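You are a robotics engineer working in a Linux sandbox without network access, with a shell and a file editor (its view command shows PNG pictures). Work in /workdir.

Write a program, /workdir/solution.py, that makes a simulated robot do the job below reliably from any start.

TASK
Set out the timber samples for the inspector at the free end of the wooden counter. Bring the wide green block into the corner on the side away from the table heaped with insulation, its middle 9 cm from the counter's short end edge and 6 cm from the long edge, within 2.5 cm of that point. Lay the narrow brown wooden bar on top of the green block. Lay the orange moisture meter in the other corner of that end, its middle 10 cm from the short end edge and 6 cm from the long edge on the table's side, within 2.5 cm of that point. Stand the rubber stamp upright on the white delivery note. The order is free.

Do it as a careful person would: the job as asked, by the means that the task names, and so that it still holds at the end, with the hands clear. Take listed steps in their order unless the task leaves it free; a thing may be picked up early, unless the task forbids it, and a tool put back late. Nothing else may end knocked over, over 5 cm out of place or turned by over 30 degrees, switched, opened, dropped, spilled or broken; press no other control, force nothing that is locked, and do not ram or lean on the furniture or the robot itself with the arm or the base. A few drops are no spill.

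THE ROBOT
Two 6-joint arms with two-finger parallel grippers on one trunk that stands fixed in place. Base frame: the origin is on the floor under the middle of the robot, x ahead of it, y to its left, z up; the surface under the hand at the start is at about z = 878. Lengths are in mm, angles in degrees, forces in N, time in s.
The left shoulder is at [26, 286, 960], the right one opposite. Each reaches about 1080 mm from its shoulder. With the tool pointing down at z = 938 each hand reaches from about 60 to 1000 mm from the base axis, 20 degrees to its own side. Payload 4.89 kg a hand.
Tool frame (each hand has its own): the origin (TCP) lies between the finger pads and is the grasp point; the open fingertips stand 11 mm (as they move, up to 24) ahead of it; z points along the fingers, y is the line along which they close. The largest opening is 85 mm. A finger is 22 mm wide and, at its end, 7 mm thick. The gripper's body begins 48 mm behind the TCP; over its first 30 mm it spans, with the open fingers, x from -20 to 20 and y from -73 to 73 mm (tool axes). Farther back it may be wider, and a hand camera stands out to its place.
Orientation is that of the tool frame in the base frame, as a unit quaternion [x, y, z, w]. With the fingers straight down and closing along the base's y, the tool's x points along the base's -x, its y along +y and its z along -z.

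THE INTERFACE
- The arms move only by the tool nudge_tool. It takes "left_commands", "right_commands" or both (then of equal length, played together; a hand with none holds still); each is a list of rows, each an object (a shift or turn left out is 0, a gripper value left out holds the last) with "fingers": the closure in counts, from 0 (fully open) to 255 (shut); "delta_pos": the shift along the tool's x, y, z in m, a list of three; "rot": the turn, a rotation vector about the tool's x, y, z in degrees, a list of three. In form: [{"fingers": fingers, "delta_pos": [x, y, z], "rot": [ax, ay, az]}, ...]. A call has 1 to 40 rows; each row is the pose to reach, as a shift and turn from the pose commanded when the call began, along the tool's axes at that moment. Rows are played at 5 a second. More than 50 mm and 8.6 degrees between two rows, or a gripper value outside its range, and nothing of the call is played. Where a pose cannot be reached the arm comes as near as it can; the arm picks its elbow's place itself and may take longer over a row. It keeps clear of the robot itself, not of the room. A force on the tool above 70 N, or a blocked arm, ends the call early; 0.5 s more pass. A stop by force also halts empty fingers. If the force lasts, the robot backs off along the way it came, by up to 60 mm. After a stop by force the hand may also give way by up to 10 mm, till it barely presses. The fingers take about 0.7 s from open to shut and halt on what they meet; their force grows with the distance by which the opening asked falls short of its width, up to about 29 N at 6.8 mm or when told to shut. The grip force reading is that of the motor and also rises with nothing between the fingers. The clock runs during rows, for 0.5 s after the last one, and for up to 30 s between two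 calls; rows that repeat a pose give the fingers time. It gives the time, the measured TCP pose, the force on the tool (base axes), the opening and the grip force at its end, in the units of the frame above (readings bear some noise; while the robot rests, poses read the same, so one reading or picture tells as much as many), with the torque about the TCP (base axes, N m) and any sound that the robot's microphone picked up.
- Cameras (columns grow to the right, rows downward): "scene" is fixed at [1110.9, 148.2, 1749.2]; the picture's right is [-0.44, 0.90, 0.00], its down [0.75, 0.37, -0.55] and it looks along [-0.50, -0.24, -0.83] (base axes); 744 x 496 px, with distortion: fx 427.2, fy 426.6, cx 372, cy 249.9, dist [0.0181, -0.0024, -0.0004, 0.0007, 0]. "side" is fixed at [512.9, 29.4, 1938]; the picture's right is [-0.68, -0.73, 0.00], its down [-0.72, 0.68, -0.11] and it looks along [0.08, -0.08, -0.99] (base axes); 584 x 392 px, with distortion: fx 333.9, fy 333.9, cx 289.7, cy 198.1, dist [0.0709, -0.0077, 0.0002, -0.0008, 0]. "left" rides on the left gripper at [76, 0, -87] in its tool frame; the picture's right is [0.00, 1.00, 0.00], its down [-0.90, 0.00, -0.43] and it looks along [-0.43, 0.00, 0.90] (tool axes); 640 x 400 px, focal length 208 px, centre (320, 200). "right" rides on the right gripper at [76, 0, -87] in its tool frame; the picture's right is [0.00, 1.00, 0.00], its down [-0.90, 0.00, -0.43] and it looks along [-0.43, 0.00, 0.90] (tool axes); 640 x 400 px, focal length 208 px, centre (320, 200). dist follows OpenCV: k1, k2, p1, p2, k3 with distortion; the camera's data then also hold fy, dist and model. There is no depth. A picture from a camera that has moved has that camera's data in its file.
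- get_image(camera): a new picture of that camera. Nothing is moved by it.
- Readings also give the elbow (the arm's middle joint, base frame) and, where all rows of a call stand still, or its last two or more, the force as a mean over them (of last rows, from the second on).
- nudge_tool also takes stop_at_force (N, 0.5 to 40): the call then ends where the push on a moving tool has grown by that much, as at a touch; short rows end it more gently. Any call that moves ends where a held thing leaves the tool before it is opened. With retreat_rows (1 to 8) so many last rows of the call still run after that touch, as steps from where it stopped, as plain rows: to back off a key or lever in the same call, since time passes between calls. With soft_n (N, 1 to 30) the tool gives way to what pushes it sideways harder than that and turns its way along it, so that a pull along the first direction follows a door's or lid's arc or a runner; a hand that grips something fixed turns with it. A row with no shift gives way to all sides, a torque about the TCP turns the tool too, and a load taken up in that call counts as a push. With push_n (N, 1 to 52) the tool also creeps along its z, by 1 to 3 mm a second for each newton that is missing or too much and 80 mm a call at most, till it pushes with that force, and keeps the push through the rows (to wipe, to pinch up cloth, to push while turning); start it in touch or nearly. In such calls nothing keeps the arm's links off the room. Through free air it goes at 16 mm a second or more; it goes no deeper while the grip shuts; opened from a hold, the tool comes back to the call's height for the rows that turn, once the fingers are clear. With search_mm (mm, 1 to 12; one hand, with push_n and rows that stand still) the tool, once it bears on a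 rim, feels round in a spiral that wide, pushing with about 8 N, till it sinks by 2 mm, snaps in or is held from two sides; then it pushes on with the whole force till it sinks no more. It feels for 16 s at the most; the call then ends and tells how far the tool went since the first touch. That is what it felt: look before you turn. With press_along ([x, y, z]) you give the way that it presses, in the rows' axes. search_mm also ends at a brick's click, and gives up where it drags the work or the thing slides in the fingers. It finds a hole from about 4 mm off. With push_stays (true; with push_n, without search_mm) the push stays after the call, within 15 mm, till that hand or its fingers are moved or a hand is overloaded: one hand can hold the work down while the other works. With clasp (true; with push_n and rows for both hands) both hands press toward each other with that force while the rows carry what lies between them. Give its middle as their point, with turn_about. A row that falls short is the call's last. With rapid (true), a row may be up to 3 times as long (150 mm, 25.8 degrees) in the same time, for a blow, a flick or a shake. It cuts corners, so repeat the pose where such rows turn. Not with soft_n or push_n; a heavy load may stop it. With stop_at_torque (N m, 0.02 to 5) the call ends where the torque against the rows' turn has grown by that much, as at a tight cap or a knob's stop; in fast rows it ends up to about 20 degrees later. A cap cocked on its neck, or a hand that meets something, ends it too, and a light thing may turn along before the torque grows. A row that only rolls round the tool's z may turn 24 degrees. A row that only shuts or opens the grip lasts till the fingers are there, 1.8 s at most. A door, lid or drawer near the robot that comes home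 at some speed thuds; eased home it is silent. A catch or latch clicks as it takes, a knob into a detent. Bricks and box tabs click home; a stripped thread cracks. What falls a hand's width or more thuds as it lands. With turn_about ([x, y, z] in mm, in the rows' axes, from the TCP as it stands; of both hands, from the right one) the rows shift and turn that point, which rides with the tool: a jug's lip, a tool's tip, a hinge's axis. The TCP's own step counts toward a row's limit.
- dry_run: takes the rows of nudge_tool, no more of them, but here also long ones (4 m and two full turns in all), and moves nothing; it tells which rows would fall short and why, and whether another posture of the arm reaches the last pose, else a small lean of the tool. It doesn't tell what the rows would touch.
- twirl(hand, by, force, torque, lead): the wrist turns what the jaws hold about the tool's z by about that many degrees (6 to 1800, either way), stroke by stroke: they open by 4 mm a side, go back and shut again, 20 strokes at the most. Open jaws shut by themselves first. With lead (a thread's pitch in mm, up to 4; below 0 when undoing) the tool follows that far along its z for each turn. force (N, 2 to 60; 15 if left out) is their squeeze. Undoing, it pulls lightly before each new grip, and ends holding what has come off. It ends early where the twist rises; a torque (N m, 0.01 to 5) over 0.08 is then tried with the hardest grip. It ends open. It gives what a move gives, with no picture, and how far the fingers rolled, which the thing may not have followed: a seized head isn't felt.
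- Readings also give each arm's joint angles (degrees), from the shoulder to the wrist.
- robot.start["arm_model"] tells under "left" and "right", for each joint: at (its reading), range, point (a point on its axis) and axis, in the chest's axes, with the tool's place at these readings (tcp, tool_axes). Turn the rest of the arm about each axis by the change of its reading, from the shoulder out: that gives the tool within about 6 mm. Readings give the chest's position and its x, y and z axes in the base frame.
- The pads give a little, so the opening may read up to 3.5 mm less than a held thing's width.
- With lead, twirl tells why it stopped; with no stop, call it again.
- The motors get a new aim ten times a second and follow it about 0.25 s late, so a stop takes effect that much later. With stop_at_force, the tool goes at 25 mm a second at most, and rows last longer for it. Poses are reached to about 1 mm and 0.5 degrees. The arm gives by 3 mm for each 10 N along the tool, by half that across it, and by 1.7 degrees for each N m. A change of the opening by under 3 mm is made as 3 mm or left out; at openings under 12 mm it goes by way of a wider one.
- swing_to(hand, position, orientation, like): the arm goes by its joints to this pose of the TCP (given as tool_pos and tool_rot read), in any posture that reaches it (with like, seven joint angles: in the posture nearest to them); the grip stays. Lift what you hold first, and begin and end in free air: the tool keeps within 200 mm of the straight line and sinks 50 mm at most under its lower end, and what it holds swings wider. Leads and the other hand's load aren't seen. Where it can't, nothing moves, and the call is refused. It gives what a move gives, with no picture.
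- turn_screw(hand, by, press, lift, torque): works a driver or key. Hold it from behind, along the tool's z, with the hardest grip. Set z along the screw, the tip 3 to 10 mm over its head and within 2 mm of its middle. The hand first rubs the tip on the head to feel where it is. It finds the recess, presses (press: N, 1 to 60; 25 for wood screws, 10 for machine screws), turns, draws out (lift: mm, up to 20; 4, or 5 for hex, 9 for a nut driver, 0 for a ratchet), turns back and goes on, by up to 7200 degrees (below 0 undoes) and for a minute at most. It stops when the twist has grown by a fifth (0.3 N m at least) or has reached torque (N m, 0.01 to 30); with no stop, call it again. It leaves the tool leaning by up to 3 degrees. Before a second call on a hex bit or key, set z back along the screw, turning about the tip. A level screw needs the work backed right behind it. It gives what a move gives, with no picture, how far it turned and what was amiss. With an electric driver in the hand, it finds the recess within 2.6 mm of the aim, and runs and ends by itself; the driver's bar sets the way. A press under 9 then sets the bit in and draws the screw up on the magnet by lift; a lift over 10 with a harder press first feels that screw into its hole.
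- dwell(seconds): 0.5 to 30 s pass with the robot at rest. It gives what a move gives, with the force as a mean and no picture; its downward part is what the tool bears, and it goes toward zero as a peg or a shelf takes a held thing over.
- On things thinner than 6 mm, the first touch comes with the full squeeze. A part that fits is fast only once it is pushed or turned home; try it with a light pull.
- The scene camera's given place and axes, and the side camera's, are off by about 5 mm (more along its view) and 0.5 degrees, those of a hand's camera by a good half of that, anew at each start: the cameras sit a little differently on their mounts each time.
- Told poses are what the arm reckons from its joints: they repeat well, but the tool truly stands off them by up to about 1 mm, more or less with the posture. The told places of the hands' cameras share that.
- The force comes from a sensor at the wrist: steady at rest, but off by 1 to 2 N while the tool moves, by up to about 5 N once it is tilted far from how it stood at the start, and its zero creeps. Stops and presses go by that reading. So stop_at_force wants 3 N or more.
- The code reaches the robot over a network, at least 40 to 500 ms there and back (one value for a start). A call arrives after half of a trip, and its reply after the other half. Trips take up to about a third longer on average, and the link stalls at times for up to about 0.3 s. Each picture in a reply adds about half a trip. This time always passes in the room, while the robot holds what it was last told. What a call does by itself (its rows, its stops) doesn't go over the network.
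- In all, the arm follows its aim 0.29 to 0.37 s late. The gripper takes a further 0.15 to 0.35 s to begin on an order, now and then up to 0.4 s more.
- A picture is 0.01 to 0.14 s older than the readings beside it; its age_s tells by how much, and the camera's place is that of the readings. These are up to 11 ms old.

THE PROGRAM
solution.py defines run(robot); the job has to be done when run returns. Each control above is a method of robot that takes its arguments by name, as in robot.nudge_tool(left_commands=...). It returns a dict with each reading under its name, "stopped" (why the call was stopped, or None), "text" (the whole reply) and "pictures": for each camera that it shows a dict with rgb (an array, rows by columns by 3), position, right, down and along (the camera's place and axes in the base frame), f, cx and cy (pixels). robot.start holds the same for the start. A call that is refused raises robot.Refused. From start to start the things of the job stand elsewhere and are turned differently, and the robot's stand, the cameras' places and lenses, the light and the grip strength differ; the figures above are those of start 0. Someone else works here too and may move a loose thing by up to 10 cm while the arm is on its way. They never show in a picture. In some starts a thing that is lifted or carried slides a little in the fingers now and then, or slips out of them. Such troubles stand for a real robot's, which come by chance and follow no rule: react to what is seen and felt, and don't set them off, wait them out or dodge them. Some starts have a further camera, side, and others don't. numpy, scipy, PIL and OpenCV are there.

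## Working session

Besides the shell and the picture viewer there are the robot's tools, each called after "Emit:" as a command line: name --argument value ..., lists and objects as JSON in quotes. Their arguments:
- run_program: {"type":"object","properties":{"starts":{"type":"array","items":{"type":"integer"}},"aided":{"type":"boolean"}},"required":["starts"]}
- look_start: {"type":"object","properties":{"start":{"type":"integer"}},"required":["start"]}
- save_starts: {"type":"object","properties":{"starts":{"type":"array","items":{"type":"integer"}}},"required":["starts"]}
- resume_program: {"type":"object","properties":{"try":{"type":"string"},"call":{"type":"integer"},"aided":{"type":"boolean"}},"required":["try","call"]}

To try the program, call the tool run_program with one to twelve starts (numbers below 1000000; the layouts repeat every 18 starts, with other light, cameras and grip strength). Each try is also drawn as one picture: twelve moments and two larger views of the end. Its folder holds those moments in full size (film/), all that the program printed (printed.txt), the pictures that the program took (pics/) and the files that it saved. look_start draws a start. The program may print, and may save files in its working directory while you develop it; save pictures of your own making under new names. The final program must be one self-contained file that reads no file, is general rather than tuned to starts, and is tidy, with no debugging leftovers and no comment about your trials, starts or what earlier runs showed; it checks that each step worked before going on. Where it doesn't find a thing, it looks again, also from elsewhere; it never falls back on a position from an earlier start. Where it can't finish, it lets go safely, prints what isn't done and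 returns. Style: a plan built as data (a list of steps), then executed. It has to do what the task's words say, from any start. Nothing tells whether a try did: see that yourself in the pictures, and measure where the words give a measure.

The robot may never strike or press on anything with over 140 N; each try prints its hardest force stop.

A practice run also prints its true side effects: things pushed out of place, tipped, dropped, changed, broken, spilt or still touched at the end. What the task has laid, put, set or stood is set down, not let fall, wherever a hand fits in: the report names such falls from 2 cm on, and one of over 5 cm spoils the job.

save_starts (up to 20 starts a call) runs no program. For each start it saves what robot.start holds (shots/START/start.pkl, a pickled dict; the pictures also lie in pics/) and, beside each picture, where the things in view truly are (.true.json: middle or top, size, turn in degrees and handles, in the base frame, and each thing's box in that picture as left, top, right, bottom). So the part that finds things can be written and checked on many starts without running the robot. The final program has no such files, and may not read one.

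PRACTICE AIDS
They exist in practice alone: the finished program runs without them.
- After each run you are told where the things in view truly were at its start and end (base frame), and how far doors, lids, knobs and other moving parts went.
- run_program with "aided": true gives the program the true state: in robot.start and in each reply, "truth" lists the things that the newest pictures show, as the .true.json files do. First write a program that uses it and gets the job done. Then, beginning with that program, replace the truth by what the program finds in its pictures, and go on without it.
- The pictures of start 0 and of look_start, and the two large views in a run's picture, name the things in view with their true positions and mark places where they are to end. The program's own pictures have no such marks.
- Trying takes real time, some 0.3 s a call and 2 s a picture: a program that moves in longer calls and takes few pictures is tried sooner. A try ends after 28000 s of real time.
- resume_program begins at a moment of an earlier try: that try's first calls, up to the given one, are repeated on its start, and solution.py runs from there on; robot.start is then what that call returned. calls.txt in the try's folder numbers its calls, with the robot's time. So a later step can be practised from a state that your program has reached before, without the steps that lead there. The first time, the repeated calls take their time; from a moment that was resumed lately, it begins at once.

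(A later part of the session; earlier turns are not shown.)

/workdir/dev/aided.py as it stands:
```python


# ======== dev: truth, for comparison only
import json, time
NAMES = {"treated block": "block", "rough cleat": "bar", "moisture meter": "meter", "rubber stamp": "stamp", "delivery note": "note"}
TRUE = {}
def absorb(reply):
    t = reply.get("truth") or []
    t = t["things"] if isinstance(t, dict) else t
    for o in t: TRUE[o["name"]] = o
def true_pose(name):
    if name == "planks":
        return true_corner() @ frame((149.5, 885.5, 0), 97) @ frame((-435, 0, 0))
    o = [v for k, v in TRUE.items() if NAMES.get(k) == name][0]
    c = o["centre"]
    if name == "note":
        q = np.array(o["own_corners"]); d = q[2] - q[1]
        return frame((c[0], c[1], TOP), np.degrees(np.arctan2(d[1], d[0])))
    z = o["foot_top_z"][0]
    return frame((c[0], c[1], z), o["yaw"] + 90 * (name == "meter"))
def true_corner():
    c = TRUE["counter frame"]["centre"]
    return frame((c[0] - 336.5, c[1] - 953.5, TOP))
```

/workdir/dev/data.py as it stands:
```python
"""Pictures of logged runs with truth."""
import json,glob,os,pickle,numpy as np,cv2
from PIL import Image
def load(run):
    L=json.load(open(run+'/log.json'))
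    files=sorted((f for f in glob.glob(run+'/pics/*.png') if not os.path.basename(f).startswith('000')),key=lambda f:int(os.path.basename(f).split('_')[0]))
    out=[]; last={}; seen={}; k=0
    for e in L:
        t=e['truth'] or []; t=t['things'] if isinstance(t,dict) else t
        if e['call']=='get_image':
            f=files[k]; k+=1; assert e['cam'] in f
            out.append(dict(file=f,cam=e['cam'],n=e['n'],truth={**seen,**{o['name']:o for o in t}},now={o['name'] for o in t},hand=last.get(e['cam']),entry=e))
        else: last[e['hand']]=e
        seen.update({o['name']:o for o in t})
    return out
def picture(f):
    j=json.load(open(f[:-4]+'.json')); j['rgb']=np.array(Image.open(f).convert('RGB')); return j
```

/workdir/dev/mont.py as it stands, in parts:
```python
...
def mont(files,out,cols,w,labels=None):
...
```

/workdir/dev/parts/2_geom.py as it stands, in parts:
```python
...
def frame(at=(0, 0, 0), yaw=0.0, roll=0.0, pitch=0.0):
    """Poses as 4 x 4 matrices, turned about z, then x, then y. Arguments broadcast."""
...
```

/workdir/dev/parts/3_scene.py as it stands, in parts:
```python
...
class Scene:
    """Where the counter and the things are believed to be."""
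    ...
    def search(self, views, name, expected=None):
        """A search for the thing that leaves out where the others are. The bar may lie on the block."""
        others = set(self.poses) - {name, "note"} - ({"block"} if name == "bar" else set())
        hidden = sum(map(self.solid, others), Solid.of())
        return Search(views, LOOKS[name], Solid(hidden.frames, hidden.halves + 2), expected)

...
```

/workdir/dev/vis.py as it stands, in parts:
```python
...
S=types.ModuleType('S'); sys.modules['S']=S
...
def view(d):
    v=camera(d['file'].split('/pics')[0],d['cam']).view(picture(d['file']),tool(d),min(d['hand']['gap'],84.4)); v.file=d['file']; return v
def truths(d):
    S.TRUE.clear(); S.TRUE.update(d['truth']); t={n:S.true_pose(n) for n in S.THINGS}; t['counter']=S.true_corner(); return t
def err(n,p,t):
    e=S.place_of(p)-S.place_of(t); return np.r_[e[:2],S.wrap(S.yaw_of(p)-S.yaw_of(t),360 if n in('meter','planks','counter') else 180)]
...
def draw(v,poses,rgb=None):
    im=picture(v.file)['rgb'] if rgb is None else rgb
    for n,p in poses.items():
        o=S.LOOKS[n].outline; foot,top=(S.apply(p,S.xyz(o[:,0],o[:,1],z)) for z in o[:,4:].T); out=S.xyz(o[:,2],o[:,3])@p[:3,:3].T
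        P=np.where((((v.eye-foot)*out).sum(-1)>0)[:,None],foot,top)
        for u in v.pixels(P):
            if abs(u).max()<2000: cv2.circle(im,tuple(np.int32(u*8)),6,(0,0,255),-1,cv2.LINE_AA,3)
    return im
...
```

Emit:
run_program --starts '[0,1,2,3,4,5,6,8]' --aided true

```text
start 0: the program ran to its end; ended at 382 s after 245 calls; force stops 0; side effects: none; picture: runs/008_start0/film.png
truly, at the start (base frame, mm): moisture meter middle [968.0, 109.0, 892.0], turned 0.0 degrees; counter frame middle [687.0, 703.0, 439.0], turned -90.0 degrees; rubber stamp middle [475.0, -222.0, 917.0], turned 43.0 degrees; delivery note middle [720.0, -40.0, 878.0], its own corners [[531.0, 40.0, 878.0], [627.0, -223.0, 878.0], [909.0, -120.0, 878.0], [813.0, 143.0, 878.0]], 100% lying open; treated block middle [404.0, 17.0, 897.0], turned -90.0 degrees; rough cleat middle [860.0, 232.0, 897.0], turned -10.0 degrees
truly, at the end (base frame, mm): moisture meter middle [963.0, -155.0, 892.0], turned 165.0 degrees; counter frame middle [687.0, 703.0, 439.0], turned -90.0 degrees; rubber stamp middle [721.0, -40.0, 917.0], turned 40.0 degrees; delivery note middle [720.0, -40.0, 878.0], its own corners [[531.0, 40.0, 878.0], [627.0, -223.0, 878.0], [909.0, -120.0, 878.0], [813.0, 143.0, 878.0]], 100% lying open; treated block middle [407.0, -162.0, 897.0], turned -90.0 degrees; rough cleat middle [407.0, -162.0, 935.0], turned -90.0 degrees; flooring plank middle [490.0, 680.0, 955.0], turned -83.0 degrees; flooring plank middle [510.0, 675.0, 941.0], turned -85.0 degrees; flooring plank middle [500.0, 635.0, 927.0], turned -83.0 degrees; flooring plank middle [440.0, 1000.0, 913.0], turned -87.0 degrees
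truly, parts that move: moisture meter power switch turns from 0 (shut) to 50 (open) degrees: -0 at the start, -0 to -0 on the way, -0 at the end
#14 carry stamp left gap 70 from [475, -224, 946] yaw -47 tilt 0 roll 0 n=4 zmax 962 -> [721, -41, 879] yaw 35 (0.2s)
#47 push block right gap 57.0 from [405, 128, 906] yaw 90 tilt 0 roll 0 n=4 zmax 906 -> [404, -162, 878] yaw 90 (0.8s)
Moving the block: something is not where it was expected; looking again.
#57 drag block left gap 0 from [464, 91, 940] yaw -0 tilt 0 roll 0 n=4 zmax 940 -> [410, 41, 878] yaw 90 (1.0s)
#76 push block right gap 57.0 from [409, 151, 906] yaw 90 tilt 0 roll 0 n=4 zmax 906 -> [408, -162, 878] yaw 90 (0.6s)
#97 carry bar left gap 68 from [860, 232, 910] yaw -10 tilt 0 roll 0 n=6 zmax 963 -> [408, -162, 916] yaw -90 (0.1s)
#142 carry meter left gap 85.0 from [967, 114, 904] yaw -83 tilt 38 roll 0 n=4 zmax 919 -> [766, 207, 878] yaw -150 (0.2s)
Moving the meter: something is not where it was expected; looking again.
#153 carry meter left gap 85.0 from [967, 114, 904] yaw -83 tilt 38 roll 0 n=4 zmax 919 -> [766, 207, 878] yaw -150 (0.3s)
Moving the meter: something is not where it was expected; looking again.
#164 carry meter left gap 85.0 from [967, 113, 904] yaw -83 tilt 38 roll 0 n=4 zmax 919 -> [766, 207, 878] yaw -150 (0.2s)
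#197 carry meter right gap 85.0 from [763, 207, 904] yaw 30 tilt 22 roll 0 n=6 zmax 919 -> [963, -153, 878] yaw -105 (0.4s)
Everything was seen in its place.

start 1: the program ran to its end; ended at 474 s after 249 calls; force stops 0; side effects: none; picture: runs/008_start1/film.png
truly, at the start (base frame, mm): moisture meter middle [811.0, 114.0, 892.0], turned 0.0 degrees; counter frame middle [687.0, 553.0, 439.0], turned -90.0 degrees; rubber stamp middle [445.0, -319.0, 917.0], turned 96.0 degrees; delivery note middle [720.0, -190.0, 878.0], its own corners [[531.0, -110.0, 878.0], [627.0, -373.0, 878.0], [909.0, -270.0, 878.0], [813.0, -7.0, 878.0]], 100% lying open; treated block middle [470.0, 21.0, 897.0], turned -90.0 degrees; rough cleat middle [649.0, 150.0, 897.0], turned -42.0 degrees; moisture meter power switch middle [811.0, 73.0, 922.0], turned to -0.0 degrees (shut 0.0, open 50.0)
truly, at the end (base frame, mm): moisture meter middle [961.0, -303.0, 892.0], turned -16.0 degrees; counter frame middle [687.0, 553.0, 439.0], turned -90.0 degrees; rubber stamp middle [721.0, -191.0, 917.0], turned 94.0 degrees; delivery note middle [720.0, -190.0, 878.0], its own corners [[531.0, -110.0, 878.0], [627.0, -373.0, 878.0], [909.0, -270.0, 878.0], [813.0, -7.0, 878.0]], 100% lying open; treated block middle [409.0, -312.0, 897.0], turned -90.0 degrees; rough cleat middle [407.0, -314.0, 935.0], turned -90.0 degrees; flooring plank middle [490.0, 530.0, 955.0], turned -83.0 degrees; flooring plank middle [510.0, 525.0, 941.0], turned -85.0 degrees; flooring plank middle [440.0, 850.0, 913.0], turned -87.0 degrees; flooring plank middle [460.0, 830.0, 899.0], turned -87.0 degrees; flooring plank middle [500.0, 485.0, 927.0], turned -83.0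 degrees
truly, parts that move: moisture meter power switch turns from 0 (shut) to 50 (open) degrees: -0 at the start, -0 to -0 on the way, -0 at the end
#15 carry stamp right gap 70 from [444, -320, 946] yaw 7 tilt 0 roll 0 n=4 zmax 962 -> [720, -191, 879] yaw 95 (0.2s)
#46 drag block right gap 0 from [470, -8, 940] yaw -0 tilt 0 roll 0 n=7 zmax 940 -> [470, -100, 878] yaw 90 (1.2s)
#70 push block right gap 57.0 from [470, 10, 906] yaw 90 tilt 0 roll 0 n=4 zmax 906 -> [470, -312, 878] yaw 90 (0.8s)
#89 push block right gap 70 from [545, -312, 903] yaw -0 tilt 0 roll 0 n=2 zmax 903 -> [409, -312, 878] yaw 90 (0.4s)
plan bar None
   GONE 105 bar
   WEAK 105 bar 0.24
#105 carry meter right gap 85.0 from [810, 110, 904] yaw 90 tilt 22 roll 0 n=4 zmax 919 -> [962, -302, 878] yaw 75 (0.3s)
   GONE 107 bar
   WEAK 107 bar 0.21
   GONE 109 bar
   WEAK 109 bar 0.23
   GONE 111 bar
   WEAK 111 bar 0.29
   GONE 115 bar
   WEAK 115 bar 0.24
   GONE 117 bar
   WEAK 117 bar 0.23
   GONE 135 stamp
Moving the meter: something else has moved; looking again.
#140 carry meter right gap 85.0 from [948, -267, 904] yaw 76 tilt 22 roll 0 n=4 zmax 919 -> [962, -302, 878] yaw 75 (0.3s)
#169 drag bar right gap 0 from [675, 124, 940] yaw 48 tilt 0 roll 0 n=7 zmax 940 -> [731, 74, 878] yaw 138 (0.8s)
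   WEAK 174 bar 0.27
#196 carry bar left gap 68 from [733, 75, 910] yaw -43 tilt 0 roll 0 n=6 zmax 963 -> [408, -313, 916] yaw 90 (0.4s)
Everything was seen in its place.

start 2: the program ran to its end; ended at 390 s after 198 calls; force stops 0; side effects: none; picture: runs/008_start2/film.png
truly, at the start (base frame, mm): moisture meter middle [846.0, 119.0, 892.0], turned 0.0 degrees; counter frame middle [587.0, 754.0, 439.0], turned -90.0 degrees; rubber stamp middle [276.0, 69.0, 917.0], turned 91.0 degrees; delivery note middle [620.0, 10.0, 878.0], its own corners [[431.0, 90.0, 878.0], [527.0, -173.0, 878.0], [809.0, -70.0, 878.0], [713.0, 193.0, 878.0]], 100% lying open; treated block middle [300.0, 325.0, 897.0], turned -90.0 degrees; rough cleat middle [741.0, 312.0, 897.0], turned 93.0 degrees; moisture meter power switch middle [846.0, 79.0, 922.0], turned to -0.0 degrees (shut 0.0, open 50.0)
truly, at the end (base frame, mm): moisture meter middle [861.0, -101.0, 892.0], turned 0.0 degrees; counter frame middle [587.0, 754.0, 439.0], turned -90.0 degrees; rubber stamp middle [619.0, 11.0, 917.0], turned 96.0 degrees; delivery note middle [620.0, 10.0, 878.0], its own corners [[431.0, 90.0, 878.0], [527.0, -173.0, 878.0], [809.0, -70.0, 878.0], [713.0, 193.0, 878.0]], 100% lying open; treated block middle [307.0, -111.0, 897.0], turned -90.0 degrees; rough cleat middle [306.0, -109.0, 935.0], turned 90.0 degrees; flooring plank middle [390.0, 730.0, 955.0], turned -83.0 degrees; flooring plank middle [410.0, 725.0, 941.0], turned -85.0 degrees; flooring plank middle [400.0, 685.0, 927.0], turned -83.0 degrees; flooring plank middle [360.0, 1030.0, 899.0], turned -87.0 degrees
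truly, parts that move: moisture meter power switch turns from 0 (shut) to 50 (open) degrees: -0 at the start, -0 to -0 on the way, -0 at the end
#15 carry stamp right gap 70 from [276, 68, 946] yaw 59 tilt 0 roll 0 n=4 zmax 962 -> [619, 9, 879] yaw 95 (0.2s)
#49 drag block left gap 0 from [299, 325, 940] yaw -0 tilt 0 roll 0 n=13 zmax 940 -> [308, 87, 878] yaw 90 (0.9s)
#87 push block right gap 57.0 from [309, 197, 906] yaw 90 tilt 0 roll 0 n=4 zmax 906 -> [308, -111, 878] yaw 90 (0.8s)
#108 carry bar left gap 68 from [740, 311, 910] yaw -86 tilt 0 roll 0 n=6 zmax 963 -> [306, -111, 916] yaw 90 (0.1s)
#151 carry meter left gap 85.0 from [845, 123, 904] yaw -90 tilt 30 roll 0 n=4 zmax 919 -> [861, -102, 878] yaw 90 (0.3s)
   GONE 157 stamp
Moving the meter: something is not where it was expected; looking again.
#160 carry meter left gap 85.0 from [845, 123, 904] yaw -90 tilt 30 roll 0 n=4 zmax 919 -> [861, -102, 878] yaw 90 (0.4s)
Everything was seen in its place.

start 3: the program ran to its end; ended at 512 s after 317 calls; force stops 0; side effects: none; picture: runs/008_start3/film.png
truly, at the start (base frame, mm): moisture meter middle [901.0, 172.0, 892.0], turned 0.0 degrees; counter frame middle [637.0, 753.0, 439.0], turned -90.0 degrees; rubber stamp middle [321.0, 142.0, 917.0], turned 72.0 degrees; delivery note middle [670.0, 10.0, 878.0], its own corners [[481.0, 90.0, 878.0], [577.0, -173.0, 878.0], [859.0, -70.0, 878.0], [763.0, 193.0, 878.0]], 100% lying open; treated block middle [613.0, 288.0, 897.0], turned -90.0 degrees; rough cleat middle [827.0, 309.0, 897.0], turned -162.0 degrees; flooring plank middle [450.0, 685.0, 927.0], turned -83.0 degrees; flooring plank middle [460.0, 725.0, 941.0], turned -85.0 degrees; flooring plank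 middle [440.0, 730.0, 955.0], turned -83.0 degrees; moisture meter power switch middle [901.0, 131.0, 922.0], turned to -0.0 degrees (shut 0.0, open 50.0)
truly, at the end (base frame, mm): moisture meter middle [911.0, -100.0, 892.0], turned 15.0 degrees; counter frame middle [637.0, 753.0, 439.0], turned -90.0 degrees; rubber stamp middle [670.0, 10.0, 917.0], turned 67.0 degrees; delivery note middle [670.0, 10.0, 878.0], its own corners [[481.0, 90.0, 878.0], [577.0, -173.0, 878.0], [859.0, -71.0, 878.0], [763.0, 193.0, 878.0]], 100% lying open; treated block middle [358.0, -108.0, 897.0], turned -90.0 degrees; rough cleat middle [358.0, -109.0, 935.0], turned -90.0 degrees; flooring plank middle [440.0, 730.0, 955.0], turned -83.0 degrees; flooring plank middle [460.0, 725.0, 941.0], turned -85.0 degrees; flooring plank middle [450.0, 685.0, 927.0], turned -83.0 degrees; flooring plank middle [410.0, 1030.0, 899.0], turned -87.0 degrees
truly, parts that move: moisture meter power switch turns from 0 (shut) to 50 (open) degrees: -0 at the start, -0 to -0 on the way, -0 at the end
#15 carry stamp left gap 70 from [319, 143, 946] yaw -20 tilt 0 roll 0 n=4 zmax 962 -> [668, 11, 879] yaw 65 (0.2s)
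#52 drag block left gap 0 from [627, 288, 940] yaw -0 tilt 0 roll 0 n=16 zmax 940 -> [358, 90, 878] yaw 90 (2.0s)
   GONE 60 stamp
Moving the block: something is not where it was expected; looking again.
#82 drag block left gap 0 from [474, 224, 940] yaw -0 tilt 0 roll 0 n=3 zmax 940 -> [436, 184, 878] yaw 90 (1.7s)
Moving the block: it caught on something; looking again.
#95 drag block left gap 0 from [475, 223, 940] yaw -0 tilt 0 roll 0 n=3 zmax 940 -> [465, 193, 878] yaw 90 (1.6s)
Moving the block: it caught on something; looking again.
#108 drag block left gap 0 from [474, 217, 940] yaw -0 tilt 0 roll 0 n=2 zmax 940 -> [474, 197, 878] yaw 90 (1.4s)
#122 push block left gap 22 from [552, 198, 910] yaw -0 tilt 0 roll 0 n=2 zmax 910 -> [447, 199, 878] yaw 90 (1.5s)
#137 drag block left gap 0 from [446, 200, 940] yaw -0 tilt 0 roll 0 n=2 zmax 940 -> [446, 190, 878] yaw 90 (1.5s)
#151 push block left gap 22 from [522, 190, 910] yaw -0 tilt 0 roll 0 n=3 zmax 910 -> [349, 191, 878] yaw 90 (1.8s)
#169 push block right gap 22 from [348, 301, 910] yaw 90 tilt 0 roll 0 n=6 zmax 910 -> [347, -108, 878] yaw 90 (0.9s)
#192 push block right gap 70 from [271, -109, 903] yaw -0 tilt 0 roll 0 n=2 zmax 903 -> [358, -109, 878] yaw 90 (0.5s)
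   WEAK 197 block 0.28
   WEAK 199 block 0.25
   WEAK 201 block 0.29
#209 carry bar left gap 68 from [824, 309, 910] yaw 18 tilt 0 roll 0 n=6 zmax 963 -> [357, -109, 916] yaw 89 (0.1s)
   GONE 230 stamp
Moving the bar: something else has moved; looking again.
#238 carry bar right gap 68 from [681, 174, 910] yaw 33 tilt 0 roll 0 n=6 zmax 963 -> [357, -109, 916] yaw 89 (0.1s)
#276 carry meter left gap 85.0 from [901, 178, 904] yaw 89 tilt 38 roll 0 n=4 zmax 919 -> [911, -100, 878] yaw 105 (0.3s)
Everything was seen in its place.

start 4: the program ran to its end; ended at 305 s after 196 calls; force stops 0; side effects: none; picture: runs/008_start4/film.png
truly, at the start (base frame, mm): moisture meter middle [1007.0, -18.0, 892.0], turned 0.0 degrees; counter frame middle [737.0, 603.0, 439.0], turned -90.0 degrees; rubber stamp middle [433.0, -233.0, 917.0], turned 87.0 degrees; delivery note middle [770.0, -140.0, 878.0], its own corners [[581.0, -60.0, 878.0], [677.0, -323.0, 878.0], [959.0, -220.0, 878.0], [863.0, 43.0, 878.0]], 100% lying open; treated block middle [521.0, -102.0, 897.0], turned -90.0 degrees; rough cleat middle [872.0, 160.0, 897.0], turned -21.0 degrees
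truly, at the end (base frame, mm): moisture meter middle [1016.0, -251.0, 892.0], turned -3.0 degrees; counter frame middle [737.0, 603.0, 439.0], turned -90.0 degrees; rubber stamp middle [770.0, -139.0, 917.0], turned 84.0 degrees; delivery note middle [770.0, -140.0, 878.0], its own corners [[581.0, -60.0, 878.0], [677.0, -323.0, 878.0], [959.0, -220.0, 878.0], [863.0, 43.0, 878.0]], 100% lying open; treated block middle [463.0, -259.0, 897.0], turned -90.0 degrees; rough cleat middle [463.0, -258.0, 935.0], turned -90.0 degrees; flooring plank middle [540.0, 580.0, 955.0], turned -83.0 degrees; flooring plank middle [560.0, 575.0, 941.0], turned -85.0 degrees; flooring plank middle [550.0, 535.0, 927.0], turned -83.0 degrees; flooring plank middle [500.0, 895.0, 885.0], turned -87.0 degrees
truly, parts that move: moisture meter power switch turns from 0 (shut) to 50 (open) degrees: -0 at the start, -0 to -0 on the way, -0 at the end
#16 carry stamp right gap 70 from [433, -234, 946] yaw -5 tilt 0 roll 0 n=6 zmax 962 -> [770, -139, 879] yaw 80 (0.3s)
#51 push block right gap 57.0 from [520, 9, 906] yaw 90 tilt 0 roll 0 n=4 zmax 906 -> [520, -259, 878] yaw 90 (0.8s)
Moving the block: something is not where it was expected; looking again.
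#59 drag block right gap 0 from [467, -39, 940] yaw -0 tilt 0 roll 0 n=2 zmax 940 -> [459, -59, 878] yaw 90 (0.8s)
#73 push block right gap 57.0 from [461, 54, 906] yaw 90 tilt 0 roll 0 n=4 zmax 906 -> [460, -259, 878] yaw 90 (0.7s)
#93 carry bar left gap 68 from [871, 162, 910] yaw -21 tilt 0 roll 0 n=6 zmax 963 -> [463, -258, 916] yaw 90 (0.3s)
   STOP 115 stopped in row 3 (left hand): the held thing left the tool; the commanded pose is now the measured one
Moving the bar: it slipped out; looking again.
#121 carry bar left gap 68 from [759, 12, 910] yaw -59 tilt 0 roll 0 n=6 zmax 963 -> [463, -258, 916] yaw 90 (0.1s)
   WEAK 130 bar 0.25
#157 carry meter right gap 85.0 from [1002, -23, 911] yaw 78 tilt 40 roll -13 n=4 zmax 926 -> [1012, -250, 878] yaw 75 (0.2s)
Everything was seen in its place.

start 5: the program ran to its end; ended at 289 s after 173 calls; force stops 0; side effects: none; picture: runs/008_start5/film.png
truly, at the start (base frame, mm): moisture meter middle [983.0, 19.0, 892.0], turned 0.0 degrees; counter frame middle [687.0, 603.0, 439.0], turned -90.0 degrees; rubber stamp middle [418.0, -295.0, 917.0], turned -123.0 degrees; delivery note middle [720.0, -140.0, 878.0], its own corners [[531.0, -60.0, 878.0], [627.0, -323.0, 878.0], [909.0, -220.0, 878.0], [813.0, 43.0, 878.0]], 100% lying open; treated block middle [463.0, -140.0, 897.0], turned -90.0 degrees; rough cleat middle [825.0, 125.0, 897.0], turned -40.0 degrees; flooring plank middle [490.0, 580.0, 955.0], turned -83.0 degrees; flooring plank middle [510.0, 575.0, 941.0], turned -85.0 degrees; flooring plank middle [500.0, 535.0, 927.0], turned -83.0 degrees; flooring plank middle [460.0, 880.0, 899.0], turned -87.0 degrees; flooring plank middle [440.0, 900.0, 913.0], turned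 -87.0 degrees
truly, at the end (base frame, mm): moisture meter middle [964.0, -252.0, 892.0], turned 11.0 degrees; counter frame middle [687.0, 603.0, 439.0], turned -90.0 degrees; rubber stamp middle [721.0, -139.0, 917.0], turned -116.0 degrees; delivery note middle [720.0, -140.0, 878.0], its own corners [[531.0, -60.0, 878.0], [627.0, -323.0, 878.0], [909.0, -220.0, 878.0], [813.0, 43.0, 878.0]], 100% lying open; treated block middle [410.0, -260.0, 897.0], turned -90.0 degrees; rough cleat middle [409.0, -259.0, 935.0], turned -90.0 degrees; flooring plank middle [490.0, 580.0, 955.0], turned -83.0 degrees; flooring plank middle [510.0, 575.0, 941.0], turned -85.0 degrees; flooring plank middle [500.0, 535.0, 927.0], turned -83.0 degrees; flooring plank middle [440.0, 900.0, 913.0], turned -87.0 degrees; flooring plank middle [460.0, 880.0, 899.0], turned -87.0 degrees
truly, parts that move: moisture meter power switch turns from 0 (shut) to 50 (open) degrees: -0 at the start, -0 to -0 on the way, -0 at the end
#16 carry stamp right gap 70 from [419, -294, 946] yaw -2 tilt 0 roll 0 n=6 zmax 962 -> [722, -139, 879] yaw 65 (0.2s)
#53 push block left gap 57.0 from [464, -29, 906] yaw -90 tilt 0 roll 0 n=3 zmax 906 -> [463, -260, 878] yaw 90 (0.7s)
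   WEAK 58 block 0.24
   WEAK 60 block 0.24
   WEAK 62 block 0.2
   WEAK 64 block 0.2
#73 push block right gap 70 from [540, -259, 903] yaw -0 tilt 0 roll 0 n=2 zmax 903 -> [410, -259, 878] yaw 90 (0.5s)
#90 carry bar left gap 68 from [826, 127, 910] yaw -40 tilt 0 roll 0 n=6 zmax 963 -> [410, -259, 916] yaw 90 (0.1s)
#133 carry meter right gap 85.0 from [982, 15, 911] yaw 86 tilt 40 roll -13 n=4 zmax 926 -> [963, -251, 878] yaw 90 (0.3s)
Everything was seen in its place.

start 6: the program ran to its end; ended at 334 s after 216 calls; force stops 0; side effects: none; picture: runs/008_start6/film.png
truly, at the start (base frame, mm): moisture meter middle [1027.0, 241.0, 892.0], turned 0.0 degrees; counter frame middle [737.0, 603.0, 439.0], turned -90.0 degrees; rubber stamp middle [553.0, -290.0, 917.0], turned 95.0 degrees; delivery note middle [770.0, -140.0, 878.0], its own corners [[581.0, -60.0, 878.0], [677.0, -323.0, 878.0], [959.0, -220.0, 878.0], [863.0, 43.0, 878.0]], 100% lying open; treated block middle [471.0, 45.0, 897.0], turned -90.0 degrees; rough cleat middle [858.0, 125.0, 897.0], turned 106.0 degrees; flooring plank middle [550.0, 535.0, 927.0], turned -83.0 degrees; flooring plank middle [560.0, 575.0, 941.0], turned -85.0 degrees; flooring plank middle [540.0, 580.0, 955.0], turned -83.0 degrees
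truly, at the end (base frame, mm): moisture meter middle [1011.0, -252.0, 892.0], turned 151.0 degrees; counter frame middle [737.0, 603.0, 439.0], turned -90.0 degrees; rubber stamp middle [773.0, -140.0, 917.0], turned 96.0 degrees; delivery note middle [770.0, -140.0, 878.0], its own corners [[581.0, -60.0, 878.0], [677.0, -323.0, 878.0], [959.0, -220.0, 878.0], [863.0, 43.0, 878.0]], 100% lying open; treated block middle [459.0, -261.0, 897.0], turned -90.0 degrees; rough cleat middle [459.0, -263.0, 935.0], turned 90.0 degrees; flooring plank middle [540.0, 580.0, 955.0], turned -83.0 degrees; flooring plank middle [560.0, 575.0, 941.0], turned -85.0 degrees; flooring plank middle [550.0, 535.0, 927.0], turned -83.0 degrees; flooring plank middle [490.0, 900.0, 913.0], turned -87.0 degrees; flooring plank middle [510.0, 880.0, 899.0], turned -87.0 degrees
truly, parts that move: moisture meter power switch turns from 0 (shut) to 50 (open) degrees: -0 at the start, -0 to -0 on the way, -0 at the end
#15 carry stamp right gap 70 from [551, -289, 946] yaw 4 tilt 0 roll 0 n=4 zmax 962 -> [770, -140, 879] yaw 95 (0.1s)
#45 drag block left gap 0 from [470, 45, 940] yaw -0 tilt 0 roll 0 n=7 zmax 940 -> [459, -63, 878] yaw 90 (1.0s)
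#71 push block right gap 57.0 from [460, 47, 906] yaw 90 tilt 0 roll 0 n=4 zmax 906 -> [460, -260, 878] yaw 90 (0.7s)
#92 carry bar left gap 68 from [858, 125, 910] yaw -75 tilt 0 roll 0 n=6 zmax 963 -> [459, -263, 916] yaw 90 (0.1s)
#135 carry meter left gap 85.0 from [1025, 247, 909] yaw -84 tilt 39 roll 9 n=4 zmax 924 -> [859, 109, 878] yaw -150 (0.2s)
#169 carry meter right gap 85.0 from [854, 108, 904] yaw 20 tilt 30 roll 0 n=6 zmax 919 -> [1011, -251, 878] yaw -120 (0.3s)
Everything was seen in its place.

start 8: the program ran to its end; ended at 439 s after 281 calls; force stops 0; side effects: none; picture: runs/008_start8/film.png
truly, at the start (base frame, mm): moisture meter middle [709.0, 218.0, 892.0], turned 0.0 degrees; counter frame middle [637.0, 703.0, 439.0], turned -90.0 degrees; rubber stamp middle [338.0, -22.0, 917.0], turned 170.0 degrees; delivery note middle [670.0, -40.0, 878.0], its own corners [[481.0, 40.0, 878.0], [577.0, -223.0, 878.0], [859.0, -120.0, 878.0], [763.0, 143.0, 878.0]], 100% lying open; treated block middle [408.0, 195.0, 897.0], turned -90.0 degrees; rough cleat middle [844.0, 226.0, 897.0], turned 101.0 degrees; moisture meter power switch middle [709.0, 178.0, 922.0], turned to -0.0 degrees (shut 0.0, open 50.0); flooring plank middle [450.0, 635.0, 927.0], turned -83.0 degrees; flooring plank middle [440.0, 680.0, 955.0], turned -83.0 degrees; flooring plank middle [460.0, 675.0, 941.0], turned -85.0 degrees
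truly, at the end (base frame, mm): moisture meter middle [913.0, -149.0, 892.0], turned 0.0 degrees; counter frame middle [637.0, 703.0, 439.0], turned -90.0 degrees; rubber stamp middle [670.0, -39.0, 917.0], turned 172.0 degrees; delivery note middle [670.0, -40.0, 878.0], its own corners [[481.0, 40.0, 878.0], [577.0, -223.0, 878.0], [859.0, -120.0, 878.0], [763.0, 143.0, 878.0]], 100% lying open; treated block middle [360.0, -159.0, 897.0], turned -90.0 degrees; rough cleat middle [360.0, -160.0, 936.0], turned 90.0 degrees; flooring plank middle [440.0, 680.0, 955.0], turned -83.0 degrees; flooring plank middle [460.0, 675.0, 941.0], turned -85.0 degrees; flooring plank middle [450.0, 635.0, 927.0], turned -83.0 degrees; flooring plank middle [410.0, 980.0, 899.0], turned -87.0 degrees; flooring plank middle [390.0, 1000.0, 913.0], turned -87.0 degrees
truly, parts that move: moisture meter power switch turns from 0 (shut) to 50 (open) degrees: -0 at the start, -0 to -0 on the way, -0 at the end
#16 carry stamp left gap 70 from [339, -21, 946] yaw -41 tilt 0 roll 0 n=4 zmax 962 -> [670, -39, 879] yaw -10 (0.1s)
#49 drag block left gap 0 from [408, 142, 940] yaw -0 tilt 0 roll 0 n=9 zmax 940 -> [408, 48, 878] yaw 90 (1.2s)
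#78 push block right gap 57.0 from [407, 159, 906] yaw 90 tilt 0 roll 0 n=4 zmax 906 -> [407, -160, 878] yaw 90 (0.9s)
#97 push block right gap 70 from [480, -161, 903] yaw -0 tilt 0 roll 0 n=2 zmax 903 -> [360, -160, 878] yaw 90 (0.5s)
#113 carry bar left gap 68 from [845, 228, 910] yaw -79 tilt 0 roll 0 n=7 zmax 993 -> [360, -159, 916] yaw 90 (0.3s)
   STOP 123 stopped in row 21 (left hand): the held thing left the tool; the commanded pose is now the measured one
Moving the bar: it could not be lifted; looking again.
#128 carry bar left gap 68 from [817, 226, 910] yaw -88 tilt 0 roll 0 n=7 zmax 993 -> [360, -159, 916] yaw 90 (0.3s)
   STOP 138 stopped in row 11 (left hand): the held thing left the tool; the commanded pose is now the measured one
Moving the bar: it could not be lifted; looking again.
#144 carry bar left gap 68 from [824, 227, 910] yaw -89 tilt 0 roll 0 n=7 zmax 993 -> [360, -159, 916] yaw 90 (0.3s)
#183 carry meter right gap 85.0 from [709, 214, 904] yaw 90 tilt 22 roll 0 n=4 zmax 919 -> [913, -151, 878] yaw 90 (0.3s)
Moving the meter: something is not where it was expected; looking again.
#192 carry meter right gap 85.0 from [709, 214, 904] yaw 90 tilt 22 roll 0 n=4 zmax 919 -> [913, -151, 878] yaw 90 (0.3s)
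Moving the meter: it slides in the jaws; looking again.
#224 carry meter right gap 85.0 from [861, -51, 904] yaw 91 tilt 22 roll 0 n=4 zmax 919 -> [913, -151, 878] yaw 90 (0.3s)
Moving the meter: something is not where it was expected; looking again.
#233 carry meter right gap 85.0 from [861, -51, 904] yaw 91 tilt 22 roll 0 n=4 zmax 919 -> [913, -151, 878] yaw 90 (0.3s)
Moving the meter: something is not where it was expected; looking again.
#242 carry meter right gap 85.0 from [862, -51, 904] yaw 90 tilt 22 roll 0 n=4 zmax 919 -> [913, -151, 878] yaw 90 (0.3s)
Moving the meter: something is not where it was expected; looking again.
#251 carry meter right gap 85.0 from [862, -51, 904] yaw 90 tilt 22 roll 0 n=4 zmax 919 -> [913, -151, 878] yaw 90 (0.3s)
Everything was seen in its place.
```

```bash
cd /workdir; dev/py dev/cmp.py 'runs/008_*'; cat > dev/showfit.py <<'E'
from vis import *
ims=[];lab=[]
for a in sys.argv[1:]:
    run,n,name=a.split(':'); d=[d for d in load('runs/'+run) if d['n']==int(n)][0]
    f=[f for f in d['entry'].get('fits',[]) if f[0]==name]; b=d['entry']['belief'][name]
    p=f[-1][2] if f else b
    v=view(d); im=picture(d['file'])['rgb']; t=truths(d)
    sc=S.Scene(); sc.poses={k:S.frame(x[:3],x[3]) for k,x in d['entry']['belief'].items()}
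    im[np.isnan(sc.search([v],name).images[0][1])]//=np.uint8([1,1,3])
    ims.append(draw(v,{name:S.frame(p[:3],p[3])},im)); lab.append(f"{a} {err(name,S.frame(p[:3],p[3]),t[name])} {f[-1][3] if f else ''}")
mont(ims,'dev/m1.png',3,600,lab)
E
```

```text
008_start0 150 meter 1 [-53.3  54.2  68.5] 0.37 gap 85.2
008_start0 161 meter 1 [-52.5  56.7  67.6] 0.35 gap 85.2
008_start0 172 meter 1 [-1.6 -2.7  3.7] 0.31 gap 85.2
008_start1 12 bar 4 [ 0.6 -2.2 -0.9] 0.3 gap 85.3
008_start1 12 bar 4 [ 0.7 -2.4 -0.3] 0.31 gap 85.3
008_start1 105 bar 1 [ 0.6 -1.4  1. ] 0.24 gap 85.3
008_start1 107 bar 1 [ 0.2 -2.6  1.5] 0.21 gap 85.3
008_start1 109 bar 1 [-2.5 -4.5  3.9] 0.23 gap 85.3
008_start1 111 bar 1 [  8.5   5.  -10.2] 0.29 gap 85.3
008_start1 113 meter 1 [-4.2  3.2  4.7] 0.3 gap 56.1
008_start1 115 bar 1 [ -1.4 -61.   80.6] 0.24 gap 56.1
008_start1 117 bar 1 [-0.7 -1.3  1.4] 0.23 gap 56.1
008_start1 135 stamp 1 [11.  -8.8  3.7] 0.39 gap 56.1
008_start1 146 meter 1 [ 1.5  5.9 -0.8] 0.37 gap 84.4
008_start1 148 meter 1 [1.6 6.4 1.2] 0.32 gap 56.1
008_start1 166 bar 4 [ 1.1 -2.2 -0.9] 0.3 gap 85.3
008_start1 166 bar 4 [ 0.1 -2.4  0.3] 0.29 gap 85.3
008_start1 174 bar 1 [-0.5 -0.4  1.3] 0.27 gap 0.0
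008_start2 117 bar 1 [-0.9  1.1  1. ] 0.31 gap 40.0
008_start2 129 sag bar 7 0.2 t None
008_start2 157 stamp 1 [ 14.7  15.6 -14.2] 0.42 gap 85.2
008_start3 22 stamp 1 [ 2.   0.3 -1.9] 0.29 gap 31.3
008_start3 60 stamp 1 [-4.8 10.1  2.5] 0.43 gap 0.0
008_start3 197 block 1 [-0.8  4.3 -1.3] 0.28 gap 70.4
008_start3 199 block 1 [-1.   0.3  0.4] 0.25 gap 70.4
008_start3 201 block 1 [ 0.2  2.  -0.4] 0.29 gap 70.4
008_start4 3 counter 3 [-14.9  -0.5   0.1] 0.32 gap 85.2
008_start4 130 bar 1 [-1.5  1.1 -1. ] 0.25 gap 39.9
008_start4 167 meter 1 [0.  1.1 1.2] 0.32 gap 62.4
008_start5 58 block 1 [ 0.8 -0.5  0.2] 0.24 gap 57.1
008_start5 60 block 1 [ 0.1 -1.4  0.3] 0.24 gap 57.1
008_start5 62 block 1 [-0.4 -0.8 -2.2] 0.2 gap 57.1
008_start5 64 block 1 [ 1.   0.1 -0.1] 0.2 gap 57.1
008_start5 105 sag bar 4 0.1 t None
008_start5 115 sag bar 4 0.0 t None
008_start5 117 sag bar 4 -0.2 t None
008_start5 137 meter 1 [1.3 7.3 1. ] 0.45 gap 85.1
008_start5 139 meter 1 [1.1 9.2 1.2] 0.34 gap 85.1
008_start5 143 meter 1 [0.7 0.1 1. ] 0.32 gap 62.4
008_start6 3 counter 3 [-31.6   0.   -0.3] 0.42 gap 85.0
008_start6 22 stamp 1 [-0.1 -0.1  1.7] 0.32 gap 31.2
008_start6 101 bar 1 [-1.9  1.8 -1.4] 0.32 gap 40.2
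008_start6 119 sag bar 5 0.7 t None
008_start6 123 sag bar 4 0.1 t None
008_start8 13 planks 4 [5.59 2.36 0.6 ] 0.51 gap 85.3
008_start8 137 bar 1 [-0.6  2.4 -0.5] 0.32 gap 38.1
008_start8 153 bar 1 [-1.1  2.9 -0.5] 0.32 gap 38.1
008_start8 155 sag bar 3 -1.0 t None
008_start8 157 sag bar 3 -1.0 t None
008_start8 161 sag bar 3 -0.7 t None
008_start8 165 sag bar 3 -1.1 t None
008_start8 167 sag bar 3 -1.6 t None
008_start8 169 sag bar 3 -1.1 t None
008_start8 189 meter 1 [ -0.2 -66.7 179.6] 0.39 gap 85.3
008_start8 200 meter 1 [ 1.8  2.9 -2.1] 0.31 gap 55.9
008_start8 230 meter 1 [  1.1 -68.4 178.5] 0.42 gap 84.8
008_start8 239 meter 1 [  0.6 -69.6 178.4] 0.44 gap 84.8
008_start8 248 meter 1 [  0.8 -68.8 178.5] 0.44 gap 84.8
008_start8 259 meter 1 [-4.   5.7  4.3] 0.3 gap 55.9
counter 25 err [ 2.19 13.11 31.6 ] yaw [0.1 0.6] q [0.32 0.37 0.49]
planks 34 err [3.1  5.28 6.06] yaw [0.4 0.8] q [0.47 0.48 0.51]
note 34 err [1.35 2.3  2.33] yaw [0.14 0.66] q [0.52 0.53 0.56]
meter 152 err [ 1.21  7.17 77.27] yaw [  0.5 179.6] q [0.3  0.34 0.53]
block 227 err [0.76 2.2  3.61] yaw [0.3 3. ] q [0.37 0.4  0.47]
bar 113 err [1.3  2.55 3.1 ] yaw [0.3 2.4] q [0.3  0.32 0.45]
stamp 77 err [ 1.    2.4  21.43] yaw [ 1.  14.2] q [0.32 0.36 0.48]
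sag err stamp 71 [-3.49 -2.2  -0.12  1.54  1.96]
sag err bar 101 [-2.3  -0.8   1.39  4.1   6.82]
sag err meter 89 [-2.32 -1.98 -0.09  1.6   2.36]
```

```bash
cd /workdir; dev/py dev/showfit.py 008_start0:150:meter 008_start8:189:meter 008_start5:139:meter 008_start1:113:meter 008_start1:135:stamp 008_start2:157:stamp 008_start3:60:stamp 008_start1:107:bar 008_start2:129:bar
```

```text
(no output)
```

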